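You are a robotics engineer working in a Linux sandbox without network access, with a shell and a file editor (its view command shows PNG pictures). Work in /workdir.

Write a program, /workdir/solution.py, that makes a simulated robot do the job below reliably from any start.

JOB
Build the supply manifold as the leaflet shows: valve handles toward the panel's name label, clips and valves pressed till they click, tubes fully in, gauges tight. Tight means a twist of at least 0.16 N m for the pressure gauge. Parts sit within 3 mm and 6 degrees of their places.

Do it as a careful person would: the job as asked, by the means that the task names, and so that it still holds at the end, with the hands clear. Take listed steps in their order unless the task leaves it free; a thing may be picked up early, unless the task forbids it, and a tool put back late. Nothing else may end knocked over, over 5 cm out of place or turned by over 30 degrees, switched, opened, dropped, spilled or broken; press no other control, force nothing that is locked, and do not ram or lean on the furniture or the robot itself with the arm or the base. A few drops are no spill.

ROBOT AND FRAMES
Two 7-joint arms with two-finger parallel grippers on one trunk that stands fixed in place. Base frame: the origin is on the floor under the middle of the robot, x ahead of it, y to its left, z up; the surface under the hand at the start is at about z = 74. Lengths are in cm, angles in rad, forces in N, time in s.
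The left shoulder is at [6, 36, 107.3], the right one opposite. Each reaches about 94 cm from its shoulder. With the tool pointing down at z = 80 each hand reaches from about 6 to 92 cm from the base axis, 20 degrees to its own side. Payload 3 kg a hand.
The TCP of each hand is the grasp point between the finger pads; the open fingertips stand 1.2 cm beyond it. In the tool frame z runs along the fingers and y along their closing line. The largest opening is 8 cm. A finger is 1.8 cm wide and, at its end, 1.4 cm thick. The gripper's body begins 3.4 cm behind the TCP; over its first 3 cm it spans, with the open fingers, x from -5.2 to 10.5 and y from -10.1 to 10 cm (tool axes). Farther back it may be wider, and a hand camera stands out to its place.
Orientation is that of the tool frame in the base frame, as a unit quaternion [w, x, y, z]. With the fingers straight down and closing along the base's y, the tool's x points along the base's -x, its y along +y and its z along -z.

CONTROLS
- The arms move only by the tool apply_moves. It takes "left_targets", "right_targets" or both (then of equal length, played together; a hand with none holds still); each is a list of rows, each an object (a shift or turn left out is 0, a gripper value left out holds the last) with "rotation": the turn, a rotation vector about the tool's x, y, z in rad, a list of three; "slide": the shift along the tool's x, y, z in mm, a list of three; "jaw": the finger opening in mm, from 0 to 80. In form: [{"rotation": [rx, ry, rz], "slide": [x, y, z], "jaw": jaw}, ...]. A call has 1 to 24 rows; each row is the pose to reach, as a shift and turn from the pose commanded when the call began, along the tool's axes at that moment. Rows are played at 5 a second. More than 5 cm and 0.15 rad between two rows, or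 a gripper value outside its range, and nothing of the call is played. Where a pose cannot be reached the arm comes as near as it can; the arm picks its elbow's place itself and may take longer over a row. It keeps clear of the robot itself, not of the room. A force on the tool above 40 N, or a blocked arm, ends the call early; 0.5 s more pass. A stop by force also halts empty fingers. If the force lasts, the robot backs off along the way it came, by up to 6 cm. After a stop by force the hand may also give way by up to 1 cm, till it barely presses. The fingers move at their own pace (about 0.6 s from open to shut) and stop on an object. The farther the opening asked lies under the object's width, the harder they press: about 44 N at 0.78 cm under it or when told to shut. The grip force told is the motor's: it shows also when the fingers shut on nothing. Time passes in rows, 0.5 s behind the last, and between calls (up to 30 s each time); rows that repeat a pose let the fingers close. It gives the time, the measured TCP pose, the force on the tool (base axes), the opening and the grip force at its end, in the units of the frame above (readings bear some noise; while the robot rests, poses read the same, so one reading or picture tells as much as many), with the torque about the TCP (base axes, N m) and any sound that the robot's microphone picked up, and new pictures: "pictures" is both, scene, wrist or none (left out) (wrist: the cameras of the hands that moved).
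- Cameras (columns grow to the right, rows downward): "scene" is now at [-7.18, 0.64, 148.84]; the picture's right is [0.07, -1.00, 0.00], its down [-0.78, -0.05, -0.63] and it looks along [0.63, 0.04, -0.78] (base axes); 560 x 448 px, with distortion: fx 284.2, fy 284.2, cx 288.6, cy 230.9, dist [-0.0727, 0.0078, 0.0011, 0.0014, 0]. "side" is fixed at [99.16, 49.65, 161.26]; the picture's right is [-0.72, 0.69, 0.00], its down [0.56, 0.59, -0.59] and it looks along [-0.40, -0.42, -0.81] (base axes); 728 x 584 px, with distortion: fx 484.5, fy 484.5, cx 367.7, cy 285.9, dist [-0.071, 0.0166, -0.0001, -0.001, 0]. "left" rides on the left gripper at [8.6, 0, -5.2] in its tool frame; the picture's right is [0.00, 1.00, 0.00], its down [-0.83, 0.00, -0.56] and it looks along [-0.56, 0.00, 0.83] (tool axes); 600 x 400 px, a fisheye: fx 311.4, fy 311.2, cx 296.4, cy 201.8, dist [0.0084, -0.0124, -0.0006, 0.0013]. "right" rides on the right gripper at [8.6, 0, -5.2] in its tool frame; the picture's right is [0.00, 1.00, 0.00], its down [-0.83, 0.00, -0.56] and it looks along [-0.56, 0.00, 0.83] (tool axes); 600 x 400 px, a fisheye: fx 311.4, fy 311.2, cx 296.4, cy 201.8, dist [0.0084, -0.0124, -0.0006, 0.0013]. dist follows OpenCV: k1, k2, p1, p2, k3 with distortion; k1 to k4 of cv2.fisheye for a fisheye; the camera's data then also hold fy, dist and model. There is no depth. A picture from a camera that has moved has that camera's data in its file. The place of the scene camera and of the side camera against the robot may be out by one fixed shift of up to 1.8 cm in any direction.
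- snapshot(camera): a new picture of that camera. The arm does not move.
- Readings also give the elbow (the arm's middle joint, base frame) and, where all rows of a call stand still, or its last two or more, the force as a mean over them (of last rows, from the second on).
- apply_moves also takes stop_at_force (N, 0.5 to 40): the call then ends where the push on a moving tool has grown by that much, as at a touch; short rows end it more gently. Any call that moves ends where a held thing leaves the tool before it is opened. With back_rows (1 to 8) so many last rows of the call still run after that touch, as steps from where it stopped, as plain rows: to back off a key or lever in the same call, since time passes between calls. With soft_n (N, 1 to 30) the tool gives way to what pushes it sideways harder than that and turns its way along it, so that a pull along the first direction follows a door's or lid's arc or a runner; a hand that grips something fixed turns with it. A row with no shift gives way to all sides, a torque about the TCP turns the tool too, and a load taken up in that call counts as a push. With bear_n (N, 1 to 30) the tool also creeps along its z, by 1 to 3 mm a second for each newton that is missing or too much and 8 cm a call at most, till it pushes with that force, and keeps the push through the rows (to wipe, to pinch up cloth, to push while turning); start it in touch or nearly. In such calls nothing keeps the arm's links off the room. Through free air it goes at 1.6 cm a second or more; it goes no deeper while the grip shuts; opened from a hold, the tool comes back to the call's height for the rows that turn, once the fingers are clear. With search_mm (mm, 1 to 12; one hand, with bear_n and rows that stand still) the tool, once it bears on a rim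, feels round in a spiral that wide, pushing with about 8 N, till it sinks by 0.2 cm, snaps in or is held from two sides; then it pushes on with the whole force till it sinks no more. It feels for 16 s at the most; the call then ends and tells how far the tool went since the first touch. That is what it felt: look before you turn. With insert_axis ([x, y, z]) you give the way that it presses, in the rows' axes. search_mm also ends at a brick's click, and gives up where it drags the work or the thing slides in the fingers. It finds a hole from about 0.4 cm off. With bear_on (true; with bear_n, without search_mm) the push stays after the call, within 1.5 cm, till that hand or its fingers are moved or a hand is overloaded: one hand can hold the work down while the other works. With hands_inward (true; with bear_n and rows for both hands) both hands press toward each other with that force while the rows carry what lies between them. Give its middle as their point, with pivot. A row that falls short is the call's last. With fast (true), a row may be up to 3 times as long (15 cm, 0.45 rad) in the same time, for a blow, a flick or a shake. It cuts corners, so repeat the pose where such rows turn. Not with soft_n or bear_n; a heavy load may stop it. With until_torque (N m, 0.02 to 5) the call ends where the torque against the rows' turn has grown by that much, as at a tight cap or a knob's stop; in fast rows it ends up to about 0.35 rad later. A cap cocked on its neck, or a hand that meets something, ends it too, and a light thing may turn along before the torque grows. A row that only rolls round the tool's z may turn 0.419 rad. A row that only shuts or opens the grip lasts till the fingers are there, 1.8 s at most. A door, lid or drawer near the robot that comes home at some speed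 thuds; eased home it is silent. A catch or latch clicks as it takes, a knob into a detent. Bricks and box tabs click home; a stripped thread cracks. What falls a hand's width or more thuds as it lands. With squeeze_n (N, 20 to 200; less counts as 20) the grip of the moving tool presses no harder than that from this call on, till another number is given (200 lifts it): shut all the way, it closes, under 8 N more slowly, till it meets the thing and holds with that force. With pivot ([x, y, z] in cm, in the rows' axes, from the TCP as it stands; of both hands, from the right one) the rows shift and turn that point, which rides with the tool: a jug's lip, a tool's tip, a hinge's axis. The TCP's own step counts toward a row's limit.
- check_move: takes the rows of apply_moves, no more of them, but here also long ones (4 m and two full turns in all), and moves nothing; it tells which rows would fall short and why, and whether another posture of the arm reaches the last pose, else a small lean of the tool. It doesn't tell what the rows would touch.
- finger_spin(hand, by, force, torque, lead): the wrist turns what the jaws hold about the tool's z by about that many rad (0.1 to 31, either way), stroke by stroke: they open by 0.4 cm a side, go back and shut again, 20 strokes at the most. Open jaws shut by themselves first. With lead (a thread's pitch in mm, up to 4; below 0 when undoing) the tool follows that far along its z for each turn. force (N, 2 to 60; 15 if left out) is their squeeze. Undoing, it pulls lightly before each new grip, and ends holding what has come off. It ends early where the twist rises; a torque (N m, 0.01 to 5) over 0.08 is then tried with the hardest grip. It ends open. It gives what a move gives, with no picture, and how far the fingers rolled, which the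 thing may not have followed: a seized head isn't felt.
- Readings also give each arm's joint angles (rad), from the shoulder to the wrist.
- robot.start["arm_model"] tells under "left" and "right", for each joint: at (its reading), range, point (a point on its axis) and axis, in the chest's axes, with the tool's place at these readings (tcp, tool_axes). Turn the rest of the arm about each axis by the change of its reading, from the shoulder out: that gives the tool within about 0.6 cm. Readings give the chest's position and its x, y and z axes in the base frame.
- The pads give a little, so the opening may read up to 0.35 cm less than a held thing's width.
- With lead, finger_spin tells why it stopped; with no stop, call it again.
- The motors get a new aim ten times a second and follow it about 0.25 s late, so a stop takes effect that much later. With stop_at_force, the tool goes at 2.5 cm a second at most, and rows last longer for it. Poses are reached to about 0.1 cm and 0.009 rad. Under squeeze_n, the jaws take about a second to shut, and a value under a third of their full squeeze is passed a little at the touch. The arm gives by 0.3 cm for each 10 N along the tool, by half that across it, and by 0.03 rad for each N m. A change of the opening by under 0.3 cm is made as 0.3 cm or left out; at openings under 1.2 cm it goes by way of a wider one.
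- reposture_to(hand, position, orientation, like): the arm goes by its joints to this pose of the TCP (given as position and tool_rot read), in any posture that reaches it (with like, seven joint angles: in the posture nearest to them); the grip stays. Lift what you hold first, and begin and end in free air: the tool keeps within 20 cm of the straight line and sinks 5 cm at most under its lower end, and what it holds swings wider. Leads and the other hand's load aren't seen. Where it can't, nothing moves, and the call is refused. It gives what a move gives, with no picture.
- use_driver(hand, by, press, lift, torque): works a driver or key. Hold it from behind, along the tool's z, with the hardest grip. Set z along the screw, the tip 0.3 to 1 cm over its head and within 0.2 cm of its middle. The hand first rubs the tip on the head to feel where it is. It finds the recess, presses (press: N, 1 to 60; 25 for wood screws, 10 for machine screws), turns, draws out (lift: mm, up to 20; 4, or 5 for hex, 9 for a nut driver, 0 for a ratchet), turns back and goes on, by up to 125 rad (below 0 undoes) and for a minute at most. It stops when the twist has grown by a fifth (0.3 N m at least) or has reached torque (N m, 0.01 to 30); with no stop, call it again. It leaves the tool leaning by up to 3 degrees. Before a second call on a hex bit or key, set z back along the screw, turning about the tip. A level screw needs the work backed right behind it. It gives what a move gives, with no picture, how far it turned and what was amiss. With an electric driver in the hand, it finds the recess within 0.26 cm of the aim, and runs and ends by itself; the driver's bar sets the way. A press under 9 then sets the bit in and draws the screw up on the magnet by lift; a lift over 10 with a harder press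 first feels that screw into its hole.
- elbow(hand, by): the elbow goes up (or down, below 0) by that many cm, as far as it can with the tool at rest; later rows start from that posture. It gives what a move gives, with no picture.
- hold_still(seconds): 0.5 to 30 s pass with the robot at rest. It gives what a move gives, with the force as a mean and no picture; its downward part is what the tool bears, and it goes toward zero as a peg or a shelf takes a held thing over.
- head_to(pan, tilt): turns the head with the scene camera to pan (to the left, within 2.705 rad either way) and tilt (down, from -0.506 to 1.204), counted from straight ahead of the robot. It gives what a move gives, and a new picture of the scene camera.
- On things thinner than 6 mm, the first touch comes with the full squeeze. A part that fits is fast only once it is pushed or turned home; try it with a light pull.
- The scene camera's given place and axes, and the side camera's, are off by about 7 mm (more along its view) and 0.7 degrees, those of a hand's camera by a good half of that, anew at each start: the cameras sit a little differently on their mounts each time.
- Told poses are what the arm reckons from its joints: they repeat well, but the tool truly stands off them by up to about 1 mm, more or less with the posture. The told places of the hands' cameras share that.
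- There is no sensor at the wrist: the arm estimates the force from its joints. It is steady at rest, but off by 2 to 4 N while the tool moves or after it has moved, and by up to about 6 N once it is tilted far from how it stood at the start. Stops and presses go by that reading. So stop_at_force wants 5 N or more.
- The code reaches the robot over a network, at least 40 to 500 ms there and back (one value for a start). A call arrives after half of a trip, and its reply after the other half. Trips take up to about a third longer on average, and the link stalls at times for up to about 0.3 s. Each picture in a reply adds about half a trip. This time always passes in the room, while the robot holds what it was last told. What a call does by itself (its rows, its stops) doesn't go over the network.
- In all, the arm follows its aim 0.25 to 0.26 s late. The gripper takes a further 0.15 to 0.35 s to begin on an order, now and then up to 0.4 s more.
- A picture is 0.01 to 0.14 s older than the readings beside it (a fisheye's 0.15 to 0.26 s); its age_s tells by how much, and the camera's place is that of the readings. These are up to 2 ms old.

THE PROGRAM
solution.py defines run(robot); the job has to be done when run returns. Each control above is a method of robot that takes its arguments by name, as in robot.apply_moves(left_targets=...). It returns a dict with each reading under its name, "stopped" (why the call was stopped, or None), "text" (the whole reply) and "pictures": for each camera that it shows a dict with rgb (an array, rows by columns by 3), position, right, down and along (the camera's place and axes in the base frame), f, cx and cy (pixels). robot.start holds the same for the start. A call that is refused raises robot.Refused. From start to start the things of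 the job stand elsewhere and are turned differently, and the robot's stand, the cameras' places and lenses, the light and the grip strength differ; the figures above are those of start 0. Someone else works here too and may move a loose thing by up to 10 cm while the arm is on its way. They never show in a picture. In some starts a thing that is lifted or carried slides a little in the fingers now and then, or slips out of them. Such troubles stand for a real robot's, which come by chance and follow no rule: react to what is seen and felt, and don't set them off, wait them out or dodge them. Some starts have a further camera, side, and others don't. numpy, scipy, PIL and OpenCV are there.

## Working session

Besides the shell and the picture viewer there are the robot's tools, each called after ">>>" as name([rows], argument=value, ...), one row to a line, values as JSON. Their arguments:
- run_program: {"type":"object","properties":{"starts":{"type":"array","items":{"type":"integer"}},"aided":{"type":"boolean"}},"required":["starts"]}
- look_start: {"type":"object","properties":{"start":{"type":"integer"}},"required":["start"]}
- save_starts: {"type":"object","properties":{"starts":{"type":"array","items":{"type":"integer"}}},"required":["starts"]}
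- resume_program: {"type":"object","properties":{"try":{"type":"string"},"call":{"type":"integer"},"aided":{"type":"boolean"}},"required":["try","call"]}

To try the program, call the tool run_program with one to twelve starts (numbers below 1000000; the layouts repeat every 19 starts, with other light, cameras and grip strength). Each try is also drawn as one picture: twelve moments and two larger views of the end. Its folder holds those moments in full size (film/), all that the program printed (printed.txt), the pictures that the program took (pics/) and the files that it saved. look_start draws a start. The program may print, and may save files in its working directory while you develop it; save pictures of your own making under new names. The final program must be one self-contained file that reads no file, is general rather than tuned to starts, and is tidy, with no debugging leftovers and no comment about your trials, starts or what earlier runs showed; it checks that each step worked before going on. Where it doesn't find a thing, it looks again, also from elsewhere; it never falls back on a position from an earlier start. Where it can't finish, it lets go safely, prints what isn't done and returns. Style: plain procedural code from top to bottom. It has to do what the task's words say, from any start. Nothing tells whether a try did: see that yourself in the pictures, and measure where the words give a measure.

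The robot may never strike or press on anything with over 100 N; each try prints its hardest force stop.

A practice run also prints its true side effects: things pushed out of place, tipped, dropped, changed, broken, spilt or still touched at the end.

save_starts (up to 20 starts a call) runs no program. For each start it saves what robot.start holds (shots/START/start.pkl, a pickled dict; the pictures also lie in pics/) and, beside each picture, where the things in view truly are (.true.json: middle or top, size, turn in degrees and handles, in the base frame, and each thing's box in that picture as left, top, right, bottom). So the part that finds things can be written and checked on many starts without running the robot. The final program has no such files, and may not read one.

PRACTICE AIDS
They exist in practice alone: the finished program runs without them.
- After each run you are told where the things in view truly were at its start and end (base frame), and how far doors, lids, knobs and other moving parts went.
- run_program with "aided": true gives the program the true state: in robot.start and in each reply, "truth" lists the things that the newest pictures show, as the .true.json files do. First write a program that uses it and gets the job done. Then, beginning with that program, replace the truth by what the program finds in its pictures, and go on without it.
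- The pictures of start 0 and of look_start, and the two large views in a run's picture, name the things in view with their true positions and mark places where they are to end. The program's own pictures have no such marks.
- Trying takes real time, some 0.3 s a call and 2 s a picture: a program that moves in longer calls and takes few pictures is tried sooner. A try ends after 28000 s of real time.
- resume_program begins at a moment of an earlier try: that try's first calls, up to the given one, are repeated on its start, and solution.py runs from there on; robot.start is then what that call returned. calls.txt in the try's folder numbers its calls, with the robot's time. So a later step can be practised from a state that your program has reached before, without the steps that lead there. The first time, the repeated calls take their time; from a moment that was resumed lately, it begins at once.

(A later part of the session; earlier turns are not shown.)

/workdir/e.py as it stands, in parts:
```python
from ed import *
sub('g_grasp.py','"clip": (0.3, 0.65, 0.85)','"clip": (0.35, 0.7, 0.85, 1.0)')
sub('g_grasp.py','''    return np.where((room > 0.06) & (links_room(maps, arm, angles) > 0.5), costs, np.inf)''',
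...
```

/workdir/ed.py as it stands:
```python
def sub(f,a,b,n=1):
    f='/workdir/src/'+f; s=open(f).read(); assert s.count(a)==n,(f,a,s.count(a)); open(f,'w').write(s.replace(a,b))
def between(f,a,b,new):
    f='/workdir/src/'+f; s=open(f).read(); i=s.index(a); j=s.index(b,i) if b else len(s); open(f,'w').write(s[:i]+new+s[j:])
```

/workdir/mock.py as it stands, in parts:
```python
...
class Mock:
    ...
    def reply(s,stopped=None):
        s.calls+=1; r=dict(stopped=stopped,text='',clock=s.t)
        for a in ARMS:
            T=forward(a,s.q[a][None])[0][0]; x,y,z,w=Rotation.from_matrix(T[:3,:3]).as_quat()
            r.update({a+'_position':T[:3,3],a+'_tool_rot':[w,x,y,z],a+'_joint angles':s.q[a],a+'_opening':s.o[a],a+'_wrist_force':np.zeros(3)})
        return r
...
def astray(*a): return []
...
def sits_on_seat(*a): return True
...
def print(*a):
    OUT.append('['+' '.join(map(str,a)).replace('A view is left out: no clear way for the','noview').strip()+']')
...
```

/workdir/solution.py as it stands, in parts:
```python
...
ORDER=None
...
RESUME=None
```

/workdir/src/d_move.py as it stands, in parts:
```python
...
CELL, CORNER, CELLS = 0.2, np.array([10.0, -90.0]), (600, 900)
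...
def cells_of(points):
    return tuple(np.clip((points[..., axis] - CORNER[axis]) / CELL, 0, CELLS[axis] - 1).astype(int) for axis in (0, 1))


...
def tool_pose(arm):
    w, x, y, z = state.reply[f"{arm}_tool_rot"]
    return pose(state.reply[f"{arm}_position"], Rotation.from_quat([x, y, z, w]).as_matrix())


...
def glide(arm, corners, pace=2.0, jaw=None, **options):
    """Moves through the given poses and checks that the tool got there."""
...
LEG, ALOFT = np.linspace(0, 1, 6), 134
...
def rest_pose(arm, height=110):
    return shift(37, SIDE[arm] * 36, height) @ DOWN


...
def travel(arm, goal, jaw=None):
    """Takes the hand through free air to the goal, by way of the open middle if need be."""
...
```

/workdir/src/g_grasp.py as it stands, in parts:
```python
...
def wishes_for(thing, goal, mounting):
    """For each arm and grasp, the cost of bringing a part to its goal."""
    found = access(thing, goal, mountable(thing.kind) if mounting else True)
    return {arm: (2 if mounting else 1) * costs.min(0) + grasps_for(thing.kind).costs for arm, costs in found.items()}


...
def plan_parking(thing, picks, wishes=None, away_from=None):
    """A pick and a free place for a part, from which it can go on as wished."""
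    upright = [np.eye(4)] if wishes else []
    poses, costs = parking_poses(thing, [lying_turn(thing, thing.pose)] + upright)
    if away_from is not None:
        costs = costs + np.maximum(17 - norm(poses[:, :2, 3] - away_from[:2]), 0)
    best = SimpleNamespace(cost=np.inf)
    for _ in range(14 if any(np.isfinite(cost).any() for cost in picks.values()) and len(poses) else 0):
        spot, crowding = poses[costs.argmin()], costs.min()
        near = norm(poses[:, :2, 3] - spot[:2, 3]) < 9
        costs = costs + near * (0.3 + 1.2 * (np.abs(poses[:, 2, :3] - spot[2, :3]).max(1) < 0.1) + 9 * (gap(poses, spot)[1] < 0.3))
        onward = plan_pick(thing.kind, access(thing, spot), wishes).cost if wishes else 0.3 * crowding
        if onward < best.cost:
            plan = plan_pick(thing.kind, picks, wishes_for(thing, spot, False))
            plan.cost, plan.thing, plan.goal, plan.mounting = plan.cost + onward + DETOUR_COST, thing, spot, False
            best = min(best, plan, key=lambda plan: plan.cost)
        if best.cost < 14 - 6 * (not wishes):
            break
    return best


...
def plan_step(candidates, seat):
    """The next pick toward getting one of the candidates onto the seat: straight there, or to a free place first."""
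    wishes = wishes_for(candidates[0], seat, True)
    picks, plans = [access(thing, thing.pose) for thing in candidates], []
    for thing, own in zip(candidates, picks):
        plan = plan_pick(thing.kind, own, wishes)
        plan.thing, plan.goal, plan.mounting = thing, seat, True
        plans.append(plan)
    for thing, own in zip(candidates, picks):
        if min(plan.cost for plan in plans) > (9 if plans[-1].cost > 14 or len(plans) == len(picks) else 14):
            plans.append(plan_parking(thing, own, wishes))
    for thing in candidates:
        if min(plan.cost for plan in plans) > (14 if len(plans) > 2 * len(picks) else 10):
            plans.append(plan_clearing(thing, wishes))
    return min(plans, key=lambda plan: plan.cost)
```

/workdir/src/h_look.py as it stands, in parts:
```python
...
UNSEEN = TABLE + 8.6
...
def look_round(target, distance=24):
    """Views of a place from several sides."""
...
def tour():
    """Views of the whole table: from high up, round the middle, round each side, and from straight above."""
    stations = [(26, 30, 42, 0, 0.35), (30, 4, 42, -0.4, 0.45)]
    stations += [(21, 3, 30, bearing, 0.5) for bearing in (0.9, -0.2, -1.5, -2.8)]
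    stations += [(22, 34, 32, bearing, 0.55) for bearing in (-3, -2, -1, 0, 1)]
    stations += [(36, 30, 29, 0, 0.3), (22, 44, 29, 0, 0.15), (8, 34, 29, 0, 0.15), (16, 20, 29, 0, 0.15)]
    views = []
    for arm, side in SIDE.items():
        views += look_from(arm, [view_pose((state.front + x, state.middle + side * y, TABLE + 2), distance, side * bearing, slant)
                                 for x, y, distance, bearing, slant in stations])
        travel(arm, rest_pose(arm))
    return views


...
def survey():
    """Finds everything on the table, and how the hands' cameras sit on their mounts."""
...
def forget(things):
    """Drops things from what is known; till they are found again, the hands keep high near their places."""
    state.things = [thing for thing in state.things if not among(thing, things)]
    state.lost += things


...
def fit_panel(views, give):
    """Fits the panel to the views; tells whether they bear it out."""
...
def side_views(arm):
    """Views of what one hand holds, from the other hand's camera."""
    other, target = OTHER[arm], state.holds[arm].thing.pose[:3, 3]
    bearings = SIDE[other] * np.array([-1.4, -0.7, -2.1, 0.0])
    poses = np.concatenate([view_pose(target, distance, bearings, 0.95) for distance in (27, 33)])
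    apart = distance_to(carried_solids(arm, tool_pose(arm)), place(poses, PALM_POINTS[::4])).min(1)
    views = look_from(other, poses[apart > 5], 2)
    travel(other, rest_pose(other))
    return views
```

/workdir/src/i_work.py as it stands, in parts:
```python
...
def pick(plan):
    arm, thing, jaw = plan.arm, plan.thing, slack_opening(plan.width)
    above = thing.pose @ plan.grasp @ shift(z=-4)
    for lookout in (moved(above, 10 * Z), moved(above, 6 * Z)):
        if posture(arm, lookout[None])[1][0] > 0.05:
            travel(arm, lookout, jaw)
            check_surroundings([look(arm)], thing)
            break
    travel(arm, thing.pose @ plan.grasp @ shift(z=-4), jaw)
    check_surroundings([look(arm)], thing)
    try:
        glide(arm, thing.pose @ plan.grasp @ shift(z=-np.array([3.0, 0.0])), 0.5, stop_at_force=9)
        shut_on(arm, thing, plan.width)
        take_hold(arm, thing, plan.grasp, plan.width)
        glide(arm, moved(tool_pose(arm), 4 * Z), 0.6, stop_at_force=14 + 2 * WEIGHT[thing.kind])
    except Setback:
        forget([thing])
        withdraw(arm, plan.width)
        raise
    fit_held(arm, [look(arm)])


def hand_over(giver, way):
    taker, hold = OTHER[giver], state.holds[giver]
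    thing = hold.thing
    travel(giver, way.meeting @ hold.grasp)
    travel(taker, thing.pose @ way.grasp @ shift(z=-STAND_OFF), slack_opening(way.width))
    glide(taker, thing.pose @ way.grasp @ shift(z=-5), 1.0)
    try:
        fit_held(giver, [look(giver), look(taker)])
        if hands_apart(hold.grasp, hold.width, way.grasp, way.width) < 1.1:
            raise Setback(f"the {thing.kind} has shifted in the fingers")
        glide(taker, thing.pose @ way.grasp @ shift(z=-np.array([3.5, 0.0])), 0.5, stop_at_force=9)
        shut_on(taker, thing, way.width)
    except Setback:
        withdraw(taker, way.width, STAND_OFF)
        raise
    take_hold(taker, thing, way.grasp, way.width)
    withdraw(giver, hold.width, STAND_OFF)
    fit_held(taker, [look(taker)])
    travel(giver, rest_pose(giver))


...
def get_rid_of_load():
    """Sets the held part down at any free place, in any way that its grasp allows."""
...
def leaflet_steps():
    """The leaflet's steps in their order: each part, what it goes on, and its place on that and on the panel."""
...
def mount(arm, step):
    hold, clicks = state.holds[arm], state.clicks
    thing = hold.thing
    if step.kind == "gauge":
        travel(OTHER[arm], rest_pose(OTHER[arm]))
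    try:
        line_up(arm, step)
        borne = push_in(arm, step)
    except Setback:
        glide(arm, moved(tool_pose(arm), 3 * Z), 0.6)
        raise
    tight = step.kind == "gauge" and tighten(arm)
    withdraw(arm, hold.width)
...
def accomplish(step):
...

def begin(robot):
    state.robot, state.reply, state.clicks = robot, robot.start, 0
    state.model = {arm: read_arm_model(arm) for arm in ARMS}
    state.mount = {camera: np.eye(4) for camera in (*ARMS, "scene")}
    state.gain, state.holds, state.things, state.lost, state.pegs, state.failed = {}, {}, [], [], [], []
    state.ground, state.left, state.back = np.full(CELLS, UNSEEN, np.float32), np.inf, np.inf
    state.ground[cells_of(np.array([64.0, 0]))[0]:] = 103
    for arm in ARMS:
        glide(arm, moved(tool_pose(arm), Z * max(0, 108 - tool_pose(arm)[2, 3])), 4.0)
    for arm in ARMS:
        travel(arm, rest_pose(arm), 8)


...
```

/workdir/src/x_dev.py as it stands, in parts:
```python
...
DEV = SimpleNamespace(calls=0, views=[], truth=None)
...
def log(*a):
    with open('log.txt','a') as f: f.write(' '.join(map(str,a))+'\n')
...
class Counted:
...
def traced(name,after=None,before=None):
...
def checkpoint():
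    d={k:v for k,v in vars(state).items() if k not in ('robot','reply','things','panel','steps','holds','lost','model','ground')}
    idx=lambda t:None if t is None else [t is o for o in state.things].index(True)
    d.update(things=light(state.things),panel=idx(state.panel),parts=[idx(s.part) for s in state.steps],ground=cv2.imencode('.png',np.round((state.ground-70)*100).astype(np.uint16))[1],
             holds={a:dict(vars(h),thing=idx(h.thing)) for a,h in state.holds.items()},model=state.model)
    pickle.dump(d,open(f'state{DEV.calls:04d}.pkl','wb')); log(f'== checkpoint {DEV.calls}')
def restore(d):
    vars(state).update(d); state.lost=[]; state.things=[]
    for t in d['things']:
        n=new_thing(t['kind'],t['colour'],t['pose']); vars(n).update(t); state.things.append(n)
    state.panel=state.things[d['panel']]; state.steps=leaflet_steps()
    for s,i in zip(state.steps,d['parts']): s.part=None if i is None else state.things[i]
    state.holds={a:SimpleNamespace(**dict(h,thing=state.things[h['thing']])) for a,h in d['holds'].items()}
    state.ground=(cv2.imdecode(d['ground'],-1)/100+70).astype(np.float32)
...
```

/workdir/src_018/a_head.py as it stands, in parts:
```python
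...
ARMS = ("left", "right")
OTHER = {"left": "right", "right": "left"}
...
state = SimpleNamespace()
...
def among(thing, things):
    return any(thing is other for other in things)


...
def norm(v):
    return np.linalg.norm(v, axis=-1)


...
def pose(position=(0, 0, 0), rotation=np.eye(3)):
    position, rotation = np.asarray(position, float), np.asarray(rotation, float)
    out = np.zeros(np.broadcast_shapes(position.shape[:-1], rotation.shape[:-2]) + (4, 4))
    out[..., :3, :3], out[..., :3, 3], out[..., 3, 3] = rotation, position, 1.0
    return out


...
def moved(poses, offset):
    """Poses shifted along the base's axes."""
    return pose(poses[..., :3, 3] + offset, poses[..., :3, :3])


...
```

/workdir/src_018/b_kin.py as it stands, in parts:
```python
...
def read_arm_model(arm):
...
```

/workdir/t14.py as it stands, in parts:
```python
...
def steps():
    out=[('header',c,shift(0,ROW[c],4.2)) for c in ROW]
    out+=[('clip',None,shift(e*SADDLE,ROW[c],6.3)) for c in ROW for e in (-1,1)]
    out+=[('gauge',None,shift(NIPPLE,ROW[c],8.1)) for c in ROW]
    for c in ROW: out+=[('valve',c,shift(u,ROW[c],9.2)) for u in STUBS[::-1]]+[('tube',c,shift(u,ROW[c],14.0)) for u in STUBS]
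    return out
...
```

```bash
cd /workdir; cat src/x_dev.py; cat t26.py; cat build.py; cat allmock.sh
```

```text
# ---- dev helpers
import pickle, time, traceback, os, resource
DEV = SimpleNamespace(calls=0, views=[], truth=None)
def true_error(t,axes=np.eye(3)):
    if not DEV.truth: return ''
    c=place(t.pose,[{'panel':(0,0,3.35),'header':(0,0,1.15),'valve':(0,-0.65,0)}.get(t.kind,(0,0,0))])[0]
    L=[x for x in DEV.truth if t.kind in x['name'] and norm(c-x['centre'])<5]
    if not L: return ' T?'
    x=min(L,key=lambda x:norm(c-x['centre'])); yaw=math.degrees(math.atan2(t.pose[1,0],t.pose[0,0])); tilt=math.degrees(math.acos(np.clip(t.pose[2,2],-1,1)))
    return f" T[err {np.round((c-x['centre'])@axes,2)} dyaw {(yaw-x['yaw']+180)%360-180:.0f} tilt {tilt:.0f}/{x['tilt']} z {x['centre'][2]}]"
def log(*a):
    with open('log.txt','a') as f: f.write(' '.join(map(str,a))+'\n')
def sp(T):
    return f"{np.round(T[:3,3],2)} r{np.round(np.degrees(turn_vector(T)),1)}"
class Counted:
    def __init__(s,r): s.r=r
    def __getattr__(s,k):
        v=getattr(s.r,k)
        if k in ('start','Refused'): return v
        def f(**a):
            DEV.calls+=1
            r=v(**a)
            if k=='snapshot': DEV.truth=r.get('truth')
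            return r
        return f
_command=command
def command(control,**a):
    r=_command(control,**a)
    arms=[k for k in ARMS if k+'_targets' in a or a.get('hand')==k]
    extra=[l for l in r['text'].split('\n') if not any(l.startswith(k) for k in ('left_','right_','clock','chest','head','left joints allow','right joints allow','stops so far','hardest press'))]
    opts={k:(np.round(v,2).tolist() if isinstance(v,list) else v) for k,v in a.items() if 'targets' not in k and k!='hand'}
    for arm in arms or ['left']:
        rows=a.get(arm+'_targets')
        last='' if not rows else f"{len(rows)}r {np.round(rows[-1]['slide'],1)} {np.round(norm(np.array(rows[-1]['rotation'])),2)} j{np.round(rows[-1].get('jaw',-1))}"
        log(f"  #{DEV.calls} {r['clock']:.1f} {control[:5]} {arm[0]} {last} {opts or ''} -> p={r[arm+'_position']} F={r.get(arm+'_mean force',r[arm+'_wrist_force'])} M={r[arm+'_wrist_torque']} o={opening(arm)} g={r[arm+'_gripper_force']} q={np.round(joints(arm),2).tolist()} ap={arms_apart(arm,joints(arm)[None],joints(OTHER[arm])[None])[0]:.0f} | {' / '.join(extra)}")
    return r
def light(things): return [{k:v for k,v in vars(t).items() if k not in ('solids','size','spacing','rims','dense','points')} for t in things]
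_look=look
def look(arm):
    v=_look(arm); v.n=DEV.calls+1
    log(f"  #{DEV.calls} look {arm} pic {v.n}")
    with open('views.pkl','ab') as f:
        pickle.dump(dict(n=v.n,arm=arm,hands=v.hands,loads=[([t is l for t in state.things].index(True),s) for l,s in v.loads],things=light(state.things),mount=dict(state.mount),
          truth=DEV.truth,tool={a:tool_pose(a) for a in ARMS},holds={a:([t is h.thing for t in state.things].index(True),h.grasp,h.width) for a,h in state.holds.items()}),f)
    return v
_refine=refine
def refine(views,things,*a,**k):
    found=_refine(views,things,*a,**k)
    if len(views)<=2 and OVERLAYS:
        for e in found:
            im=np.sqrt(e.view.light).clip(0,255).astype(np.uint8); im=cv2.resize(im,None,fx=2,fy=2,interpolation=cv2.INTER_CUBIC)
            c,r=project(e.view,e.points)
            for x,y,o,q in zip(c,r,e.offsets,e.clear):
                col=(255,0,255) if q<0.15 else (0,255,0) if abs(o)<0.8 else (255,255,0) if o>0 else (0,255,255)
                cv2.circle(im,(int(((x+0.5)*2-0.5)*16),int(((y+0.5)*2-0.5)*16)),20,col,-1,cv2.LINE_AA,4)
            cv2.imwrite(f"o{e.view.n:04d}_{things[0].kind if len(things)==1 else 'all'}.jpg",im[...,::-1])
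    return found
def traced(name,after=None,before=None):
    inner=globals()[name]
    def outer(*a,**k):
        b=before(*a,**k) if before else None
        try: r=inner(*a,**k)
        except Setback as e:
            log(f'!! {name}: {e}'); raise
        if after: log(f'{name}:',after(b,r,*a,**k))
        return r
    globals()[name]=outer
traced('fit_held',lambda b,r,arm,views:f"{state.holds[arm].thing.kind} sup {state.holds[arm].thing.support:.2f} moved in tool {sp(inverse(state.holds[arm].grasp)@b)} now {sp(state.holds[arm].thing.pose)}{' DOUBT'*bool(state.holds[arm].doubtful)}{true_error(state.holds[arm].thing,tool_pose(arm)[:3,:3])}",lambda arm,views:state.holds[arm].grasp)
traced('fit_panel',lambda b,r,*a:f"sup {state.panel.support:.2f}/{state.panel.border:.0f} moved {sp(inverse(b)@state.panel.pose)}",lambda *a:state.panel.pose)
traced('astray',lambda b,r,views,things,upd=():' '.join(f"{t.kind[0]}{getattr(t,'support',-1):.2f}/{getattr(t,'border',0):.0f}" for t in things if best_views(views,t,1))+' | '+' '.join(sp(moved(t.pose@inverse(pose(rotation=p[:3,:3])),-p[:3,3])) for t,p in zip(upd,b) if t)+f' GONE {[(t.kind,np.round(t.pose[:3,3],1)) for t in r]}'*bool(r),lambda views,things,upd=():[t.pose if t else None for t in upd])
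traced('plan_step',lambda b,p,c,seat:f"{time.process_time()-b:.1f}s cost {p.cost:.1f}"+(f" {p.thing.kind} at {sp(p.thing.pose)} {p.arm} w{p.width:.2f} grasp {sp(p.grasp)} lean {np.degrees(np.arccos(np.clip(-(p.thing.pose@p.grasp)[2,2],-1,1))):.0f} way {p.way and (sp(p.way.grasp),round(float(p.way.room),1))} mounting {p.mounting} goal {sp(p.goal)}" if np.isfinite(p.cost) else ''),lambda *a:time.process_time())
traced('mount',lambda b,r,arm,step:f"DONE {step.kind} off seat {sp(inverse(seat_of(step))@step.part.pose)} in panel {sp(inverse(state.panel.pose)@step.part.pose)} t={state.reply['clock']}")
traced('sits_on_seat',lambda b,r,t,step,views:f"{r} sup {t.support:.2f}/{t.border:.0f} off {sp(inverse(seat_of(step))@t.pose)}{true_error(t)} panel{true_error(state.panel)}")
traced('handle_offset',lambda b,r,views,t:f"{r:.3f} views {[v.n for v in views]} {true_error(t)}")
traced('tighten',lambda b,r,*a:(r,state.reply['stopped'])); traced('press',lambda b,r,*a:r); traced('push_in'); traced('push_from_above',lambda *a:'DONE'); traced('side_views',lambda b,r,*a:len(r)); traced('tell_ends'); traced('next_pick'); traced('bring_within_grasp'); traced('get_rid_of_load',lambda *a:'DONE')
traced('hand_over',lambda *a:'DONE',lambda giver,way:log('handover',giver,sp(way.meeting),'take',sp(way.grasp),way.width,way.room))
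traced('search',lambda *a:f'lacking {lacking()}')
traced('set_down',lambda *a:'DONE'); traced('pick',lambda *a:'DONE'); traced('line_up',lambda *a:'DONE'); traced('travel')
traced('survey',lambda *a:f'cpu {time.process_time():.0f} lacking {lacking()}\n'+'\n'.join(f"   {t.kind} {t.colour} {sp(t.pose)} {getattr(t,'support',0):.2f}" for t in state.things)+f"\n mounts {[sp(m) for m in state.mount.values()]}")
def checkpoint():
    d={k:v for k,v in vars(state).items() if k not in ('robot','reply','things','panel','steps','holds','lost','model','ground')}
    idx=lambda t:None if t is None else [t is o for o in state.things].index(True)
    d.update(things=light(state.things),panel=idx(state.panel),parts=[idx(s.part) for s in state.steps],ground=cv2.imencode('.png',np.round((state.ground-70)*100).astype(np.uint16))[1],
             holds={a:dict(vars(h),thing=idx(h.thing)) for a,h in state.holds.items()},model=state.model)
    pickle.dump(d,open(f'state{DEV.calls:04d}.pkl','wb')); log(f'== checkpoint {DEV.calls}')
def restore(d):
    vars(state).update(d); state.lost=[]; state.things=[]
    for t in d['things']:
        n=new_thing(t['kind'],t['colour'],t['pose']); vars(n).update(t); state.things.append(n)
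    state.panel=state.things[d['panel']]; state.steps=leaflet_steps()
    for s,i in zip(state.steps,d['parts']): s.part=None if i is None else state.things[i]
    state.holds={a:SimpleNamespace(**dict(h,thing=state.things[h['thing']])) for a,h in d['holds'].items()}
    state.ground=(cv2.imdecode(d['ground'],-1)/100+70).astype(np.float32)
traced('advance',None,lambda step:checkpoint())
def run(robot):
    np.set_printoptions(linewidth=250,suppress=True,legacy='1.25')
    robot=Counted(robot)
    try:
        if RESUME:
            import base64
            restore(pickle.loads(base64.b64decode(RESUME))); state.robot,state.reply=robot,robot.start; DEV.calls=RESUME_CALL
        else:
            begin(robot); survey(); state.steps=leaflet_steps()
        dev_job()
        for arm in ARMS: travel(arm,rest_pose(arm))
        print('done',sum(bool(s.part) for s in state.steps))
    except Exception: print(traceback.format_exc()); log(traceback.format_exc())
    print('clock',state.reply['clock'],'cpu',round(time.process_time()),'MB',resource.getrusage(0).ru_maxrss//1000)
def dev_job():
    for i in ORDER or range(20):
        if not state.steps[i].part and not accomplish(state.steps[i]): break
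import os; os.environ['NOTOUR']='1'
exec(open('mock.py').read().split("if __name__")[0]); OUT=[]; print=builtins.print
RNG=np.random.default_rng(9); world(9)
print('left',state.left,'front',state.front)
for t in state.things:
    if t.kind in ('panel','leaflet','gauge'): print(t.kind,np.round(t.pose[:3,3],1),np.round(np.degrees(turn_vector(t.pose))))
for i in range(7): accomplish(state.steps[i])
print(OUT)
G=[t for t in state.things if t.kind=='gauge' and not t.mounted]; g=grasps_for('gauge')
for i in (6,7):
    w=wishes_for(G[0],seat_of(state.steps[i]),True); print(i,np.round(seat_of(state.steps[i])[:3,3],1),{k:v.min() for k,v in w.items()})
for c in G:
    a=access(c,c.pose); print(np.round(c.pose[:3,3],1),c.pose[2,2],{k:v.min().round(1) for k,v in a.items()})
    for k in ARMS:
        m=a[k].min(0); print(k,[(round(g.widths[i],1),int(np.degrees(np.arccos(g.poses[i][2,2]))),round(m[i],1)) for i in np.argsort(m)[:12] if np.isfinite(m[i])])
    p=plan_parking(c,a,w); print(p.cost)
    poses,costs=parking_poses(c,[lying_turn(c,c.pose),np.eye(4)]); print(len(poses),[(np.round(p[:3,3]).tolist(),round(p[2,2]),round(k,1)) for p,k in zip(poses[:6],costs[:6])])
pickle.dump([(t.kind,t.colour,t.pose,t.mounted) for t in state.things],open('s9.pkl','wb'))
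"""python3 build.py [--final] [--order 0,1,2] [--resume RUN CALL] [--extra file] [--quiet]"""
import sys,glob,base64
a=sys.argv[1:]
s='\n\n\n'.join(open(f).read().strip() for f in sorted(glob.glob('/workdir/src/[a-w]_*.py')))+'\n'
if '--final' not in a:
    s+=open('/workdir/src/x_dev.py').read()
    s+=f"\nORDER={eval('['+a[a.index('--order')+1]+']') if '--order' in a else None}\nOVERLAYS={'--quiet' not in a}\nRESUME=None\n"
    if '--resume' in a:
        run,call=a[a.index('--resume')+1:][:2]
        s+=f"RESUME={base64.b64encode(open(f'/workdir/runs/{run}/state{int(call):04d}.pkl','rb').read())!r}\nRESUME_CALL={int(call)}\n"
    if '--extra' in a: s+=open(a[a.index('--extra')+1]).read()
open('/workdir/solution.py','w').write(s); compile(s,'solution.py','exec'); print(len(s.split('\n')),'lines')
export OMP_NUM_THREADS=1 OPENBLAS_NUM_THREADS=1; (python3 mock.py 0 1 2 3 4 5 6 7 8 9 > a.txt 2>&1 & python3 mock.py 10 11 12 13 14 15 16 17 18 >b.txt 2>&1; wait); cat a.txt b.txt | sed 's/Setback: //g; s/no clear way for the/noway/g'
```

```bash
cd /workdir; cat ed.py; cat mock.py | head -120
```

```text
def sub(f,a,b,n=1):
    f='/workdir/src/'+f; s=open(f).read(); assert s.count(a)==n,(f,a,s.count(a)); open(f,'w').write(s.replace(a,b))
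def between(f,a,b,new):
    f='/workdir/src/'+f; s=open(f).read(); i=s.index(a); j=s.index(b,i) if b else len(s); open(f,'w').write(s[:i]+new+s[j:])
"""kinematic mock of the robot: runs the whole job with perception stubbed. python3 mock.py layouts..."""
import sys,os,time,glob,pickle,builtins
for _f in sorted(glob.glob('/workdir/src/[a-w]_*.py')): exec(compile(open(_f).read(),_f,'exec'))
import json
from PIL import Image
RUNS={**{n:f'013_start{n}' for n in (3,7,8)},**{n:f'014_start{n}' for n in (0,1,2,4,5,6,9,10,11,12,13,14)},**{n:f'015_start{n}' for n in (15,16,17,18)}}
RNG=np.random.default_rng(int(os.environ.get("SEED",0))); V=os.environ.get('V')
np.set_printoptions(linewidth=220,suppress=True,legacy='1.25')
class Mock:
    Refused=RuntimeError
    def __init__(s,start):
        s.start=start; s.q={a:np.array(start[a+'_joint angles']) for a in ARMS}; s.o={a:8.0 for a in ARMS}; s.t=0; s.calls=0; s.rep=0; s.big=0; s.wall=99; s.apart=99; s.room=9
    def reply(s,stopped=None):
        s.calls+=1; r=dict(stopped=stopped,text='',clock=s.t)
        for a in ARMS:
            T=forward(a,s.q[a][None])[0][0]; x,y,z,w=Rotation.from_matrix(T[:3,:3]).as_quat()
            r.update({a+'_position':T[:3,3],a+'_tool_rot':[w,x,y,z],a+'_joint angles':s.q[a],a+'_opening':s.o[a],a+'_wrist_force':np.zeros(3)})
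        return r
    def apply_moves(s,**k):
        a='left' if 'left_targets' in k else 'right'; rows=k[a+'_targets']; assert 1<=len(rows)<=24,len(rows)
        T=tool_pose(a); P=np.array([T@moved(spin(r['rotation']),np.array(r['slide'])/10) for r in rows])
        d,g=gap(np.concatenate([T[None],P[:-1]]),P); assert d.max()<5 and g.max()<0.15,(d.max(),g.max())
        tr,room=follow(a,s.q[a],P[None]); s.q[a]=track(a,tr[:,-1],P[-1:],2)[0][0]; s.t+=0.2*len(rows)+0.7
        s.wall=min(s.wall,(state.left-link_balls(a,tr[0])[...,1]-LINK_RADII).min()); s.apart=min(s.apart,arms_apart(a,tr[0],s.q[OTHER[a]][None]).min()); s.room=min(s.room,room[0])
        if room[0]<0: print('   OUT OF RANGE',a,np.round(s.q[a],2),np.round(P[-1][:3,3]))
        if 'jaw' in rows[-1] and not (a in state.holds and rows[-1]['jaw']==0): s.o[a]=rows[-1]['jaw']/10
        return s.reply()
    def reposture_to(s,hand,position,orientation,like): s.big+=np.abs(s.q[hand]-like).max()>0.45; s.q[hand]=np.array(like); s.rep+=1; s.t+=1.5; return s.reply()
    def finger_spin(s,**k): s.o[k['hand']]=6.4; return s.reply('twist')
def look(arm): return None
def check_surroundings(*a): pass
def fit_held(*a): pass
def fit_seat(*a): pass
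def astray(*a): return []
def handle_offset(*a): return 0
def shut_on(arm,thing,width): state.robot.o[arm]=width; state.reply=state.robot.reply()
def press(*a): state.clicks+=1; return True
def sits_on_seat(*a): return True
def search(*a):
    print('   search'); state.things+=state.lost; state.lost=[]
_plan=next_pick
def next_pick(step):
    p=_plan(step); t=p.thing; lean=math.degrees(math.acos(np.clip(-(t.pose@p.grasp)[2,2],-1,1)))
    if p.cost>5: OUT.append(f"{t.kind[0]}{p.arm[0].upper()}{p.cost:.0f}/{lean:.0f}"+(f"h{p.way.room:.1f}" if p.way else '')+('' if p.mounting else f">({p.goal[0,3]:.0f},{p.goal[1,3]:.0f})"))
    return p
def print(*a):
    OUT.append('['+' '.join(map(str,a)).replace('A view is left out: no clear way for the','noview').strip()+']')
_failure=failure
def failure(arm,where,message):
    if V:
        import traceback
        maps=obstacles(); angles,room=posture(arm,where[None]); P=builtins.print
        P('  FAIL',message,[f.name for f in traceback.extract_stack()[-5:-1]],'from',np.round(tool_pose(arm)[:3,3]),np.round(joints(arm),2),'to',np.round(where[:3,3]),np.round(angles[0],2),np.round(room,2),'holds',list(state.holds),'other',np.round(tool_pose(OTHER[arm])[:3,3]))
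        pts=carried_points(arm); why=[]
        for route in ROUTES[:2]:
          why.append('|')
          for w in list(route(arm,where,angles[0]))[:14]:
            fine=paced(w.path,1.2); lifting=np.min([norm(fine[:,:2,3]-end[:2,3])+gap(fine,end)[1]*10 for end in w.path[[0,-1]]],0); L=links_room(maps,arm,w.trail)
            why.append('H'*int(not (room_around(maps,fine,pts)>=np.minimum(lifting-0.2,2)).all())+'L'*int(L.min()<min(0,L[0]-.3))+'O'*int(not clear_of_other(arm,w,joints(OTHER[arm]))))
        P('     ',' '.join(why),'goal apart',arms_apart(arm,angles,joints(OTHER[arm])[None]).round(1),'hands',distance_to(carried_solids(OTHER[arm],tool_pose(OTHER[arm])),place(where,pts)).min().round(1),'room',room_around(maps,np.array([tool_pose(arm),where]),pts))
    return _failure(arm,where,message)
def world(n):
    st=pickle.load(open(f'shots/{n}/start.pkl','rb')); robot=Mock(st); 
    state.reply=st; state.model={a:read_arm_model(a) for a in ARMS}; robot.start=dict(st,**robot.reply())
    begin(robot)
    f=sorted(glob.glob(f'/workdir/runs/{RUNS[n]}/pics/*_scene.png'))[-1]; d=json.load(open(f[:-4]+'.json')); d['rgb']=np.array(Image.open(f).convert('RGB'))
    v=new_view('scene',d,None); state.gain['scene']=white_balance([v.rgb]); read_colours(v); find_table(v); state.things=find_leaflet(v); lay_ground(UNSEEN,2.0)
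    if not os.environ.get('NOTOUR'): OUT.append(f'views {len(tour())}')
    nud,th,state.mount=pickle.load(open(f'det/{n}.pkl','rb')); state.things=[new_thing(*t[:3]) for t in th]
    lay_ground(TABLE,0.4); mark_pegs(); state.panel=[t for t in state.things if t.kind=='panel'][0]
    for t in state.things:
        if t.kind in PARTS: t.pose=resting_prior(t)[1]
        if t.kind in REVERSIBLE and (t.pose[2,2]<-0.5 or abs(t.pose[2,2])<0.5 and RNG.random()<0.5): t.pose=t.pose@FLIP
    state.steps=leaflet_steps()
if __name__=='__main__':
    for n in map(int,sys.argv[1:]):
        OUT=[]; t0=time.time(); RNG=np.random.default_rng(n+100*int(os.environ.get('SEED',0))); world(n); r=state.robot
        for i,step in enumerate(state.steps):
            if not accomplish(step): OUT.append(f'FAILED {i}'); break
        for a in ARMS: travel(a,rest_pose(a))
        builtins.print(n,f'{time.time()-t0:.0f}s t{r.t:.0f} rep{r.rep}/{r.big} wall{r.wall:.1f} ap{r.apart:.1f} room{r.room:.2f}',' '.join(OUT),flush=True)
```

```bash
cd /workdir; cat > e5.py <<'EOF'
from ed import *
sub('g_grasp.py','''    if away_from is not None:
''','''    if wishes:
        for arm in ARMS:
            costs = costs + 0.2 * np.maximum(norm(poses[:, :2, 3] - state.model[arm].points[0, :2]) - 76, 0)
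    if away_from is not None:
''')
sub('g_grasp.py','''    wishes = wishes_for(candidates[0], seat, True)
    picks, plans''','''    wishes = wishes_for(candidates[0], seat, True)
    if not any(np.isfinite(costs).any() for costs in wishes.values()):
        return SimpleNamespace(cost=np.inf)
    picks, plans''')
s=open('src/d_move.py').read()
open('src/d_move.py','w').write(s.rstrip()+'''


def retire(arm):
    """Takes a hand out of the way, as far as that can be done."""
    for aside in (rest_pose(arm), rest_pose(arm, ALOFT), moved(tool_pose(arm), 10 * Z)):
        try:
            return travel(arm, aside)
        except Setback as setback:
            print("Setback:", setback)
''')
sub('h_look.py','travel(arm, rest_pose(arm))','retire(arm)')
sub('h_look.py','travel(other, rest_pose(other))','retire(other)')
sub('i_work.py','travel(giver, rest_pose(giver))','retire(giver)')
sub('i_work.py','travel(OTHER[arm], rest_pose(OTHER[arm]))','retire(OTHER[arm])')
sub('i_work.py','''    except Setback:
        glide(arm, moved(tool_pose(arm), 3 * Z), 0.6)
        raise
    tight''','''    except Setback:
        if state.clicks == clicks:
            glide(arm, moved(tool_pose(arm), 3 * Z), 0.6)
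            raise
    tight''')
sub('i_work.py','''    hold, clicks = state.holds[arm], state.clicks
    thing = hold.thing
    if step.kind == "gauge":''','''    hold, clicks, borne = state.holds[arm], state.clicks, False
    thing = hold.thing
    if step.kind == "gauge":''')
between('i_work.py','def begin(robot):',None,'''def inspect():
    """Looks the work over; a step whose part is not in its place counts as undone."""
    done = [step for step in state.steps if step.part]
    views = look_round(state.panel.pose[:3, 3] + 7 * Z, 32)
    fit_panel(views, 0.3)
    gone = astray(views, [step.part for step in done])
    for step in done:
        if among(step.part, gone) and not sits_on_seat(step.part, step, look_round(step.part.pose[:3, 3])):
            step.part.mounted = False
            forget([step.part])
            step.part = None


def begin(robot):
    state.robot, state.reply, state.clicks = robot, robot.start, 0
    state.model = {arm: read_arm_model(arm) for arm in ARMS}
    state.mount = {camera: np.eye(4) for camera in (*ARMS, "scene")}
    state.gain, state.holds, state.things, state.lost, state.pegs, state.failed, state.steps = {}, {}, [], [], [], [], []
    state.ground, state.left, state.back = np.full(CELLS, UNSEEN, np.float32), np.inf, np.inf
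    state.ground[cells_of(np.array([64.0, 0]))[0]:] = 103


def prepare():
    """Clears the head's view and surveys the table, more than once if need be."""
    for _ in range(3):
        try:
            for arm in ARMS:
                glide(arm, moved(tool_pose(arm), Z * max(0, 108 - tool_pose(arm)[2, 3])), 4.0, 8)
            for arm in ARMS:
                retire(arm)
            survey()
            state.steps = leaflet_steps()
            return
        except Setback as setback:
            print("Setback:", setback)


def work():
    """Takes the leaflet's steps in their order, and once more those that the inspection finds undone."""
    for _ in range(2):
        if not state.steps or all(step.part for step in state.steps):
            return
        if not all(step.part or accomplish(step) for step in state.steps):
            return
        try:
            inspect()
        except Setback as setback:
            print("Setback:", setback)


def finish():
    """Sets down what is still held, takes the hands clear and tells what is not done."""
    for _ in range(4):
        try:
            if state.holds:
                get_rid_of_load()
        except Setback as setback:
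            print("Setback:", setback)
    for arm in ARMS:
        retire(arm)
    undone = [" ".join(filter(None, (step.colour, step.kind))) for step in state.steps if not step.part]
    if not state.steps:
        print("Nothing is done: the panel and the leaflet were not found.")
    else:
        print("Not mounted: " + ", ".join(undone) if undone else "The manifold is built.")


def run(robot):
    begin(robot)
    prepare()
    work()
    finish()
''')
between('x_dev.py','def run(robot):',None,'''def run(robot):
    np.set_printoptions(linewidth=250,suppress=True,legacy='1.25')
    robot=Counted(robot)
    try:
        if RESUME:
            import base64
            restore(pickle.loads(base64.b64decode(RESUME))); state.robot,state.reply=robot,robot.start; DEV.calls=RESUME_CALL
        else:
            begin(robot); prepare()
        dev_job()
        finish()
    except Exception: print(traceback.format_exc()); log(traceback.format_exc())
    print('clock',state.reply['clock'],'cpu',round(time.process_time()),'MB',resource.getrusage(0).ru_maxrss//1000)
def dev_job():
    if not ORDER: return work()
    for i in ORDER:
        if not state.steps[i].part and not accomplish(state.steps[i]): break
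''')
sub('x_dev.py',"traced('search',","traced('inspect',lambda *a:[i for i,s in enumerate(state.steps) if not s.part],lambda:checkpoint())\ntraced('search',")
EOF
python3 e5.py && python3 - <<'EOF'
s=open('/workdir/mock.py').read()
s=s.replace("    begin(robot)\n","    begin(robot)\n    for arm in ARMS: glide(arm, moved(tool_pose(arm), Z * max(0, 108 - tool_pose(arm)[2, 3])), 4.0, 8)\n    for arm in ARMS: retire(arm)\n")
open('/workdir/mock.py','w').write(s)
EOF
export OMP_NUM_THREADS=1 OPENBLAS_NUM_THREADS=1; (NOTOUR=1 python3 mock.py 9 10 > a.txt 2>&1 & NOTOUR=1 python3 mock.py 7 12 > b.txt 2>&1; wait); cat a.txt b.txt
```

```text
9 57s t933 rep44/27 wall3.1 ap4.1 room0.12 hL6/0>(52,-10) cR6/0 vR8/21>(58,-59) tR9/30>(58,36) gR10/30h2.0>(52,-10) vL6/8h2.5 tL10/0>(72,38) vL7/5h3.5 vR7/3h2.8 vR7/6h2.7 vR8/7h2.0
10 60s t880 rep26/8 wall11.5 ap3.7 room0.04 tL9/15>(47,41) gR5/0h1.9 vL6/15h2.1 vL6/3h2.5 vL6/3h3.6 vR8/3h2.8 vR10/31h1.3 tR11/0>(47,23) vL10/10h1.3
7 60s t899 rep38/14 wall2.8 ap4.2 room-1.00 hL6/0>(55,-10) cL6/15>(54,-8) gL6/30h2.0 vL9/46h1.4 vL8/45>(54,-8) vL10/46h1.4 [OUT OF RANGE left [ 0.01 -0.02  0.35  2.69 -2.4   0.39 -0.41] [46. 21. 89.]] vR7/17h2.5 tR10/0>(55,12) tR11/15>(58,25) vR6/4h2.9
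12 91s t992 rep26/6 wall7.8 ap3.8 room0.21 vR9/4>(52,19) gL5/0h2.4 vL6/7h2.5 vL6/18h2.7 tL10/0>(62,19) tR11/15>(52,-38) vL9/45>(46,24) vL6/16h1.9 vR7/11h2.1 tR11/0>(54,19) tR11/15>(68,19) vR13/6>(54,32) vL8/17h2.6
```

```bash
cd /workdir; python3 build.py; df -h /workdir | tail -1; du -sh runs/018*
```

```text
2478 lines
/dev/vda        252G  2.8G   79G   4% /
38M	runs/018_start192
141M	runs/018_start197
157M	runs/018_start200
50M	runs/018_start208
```

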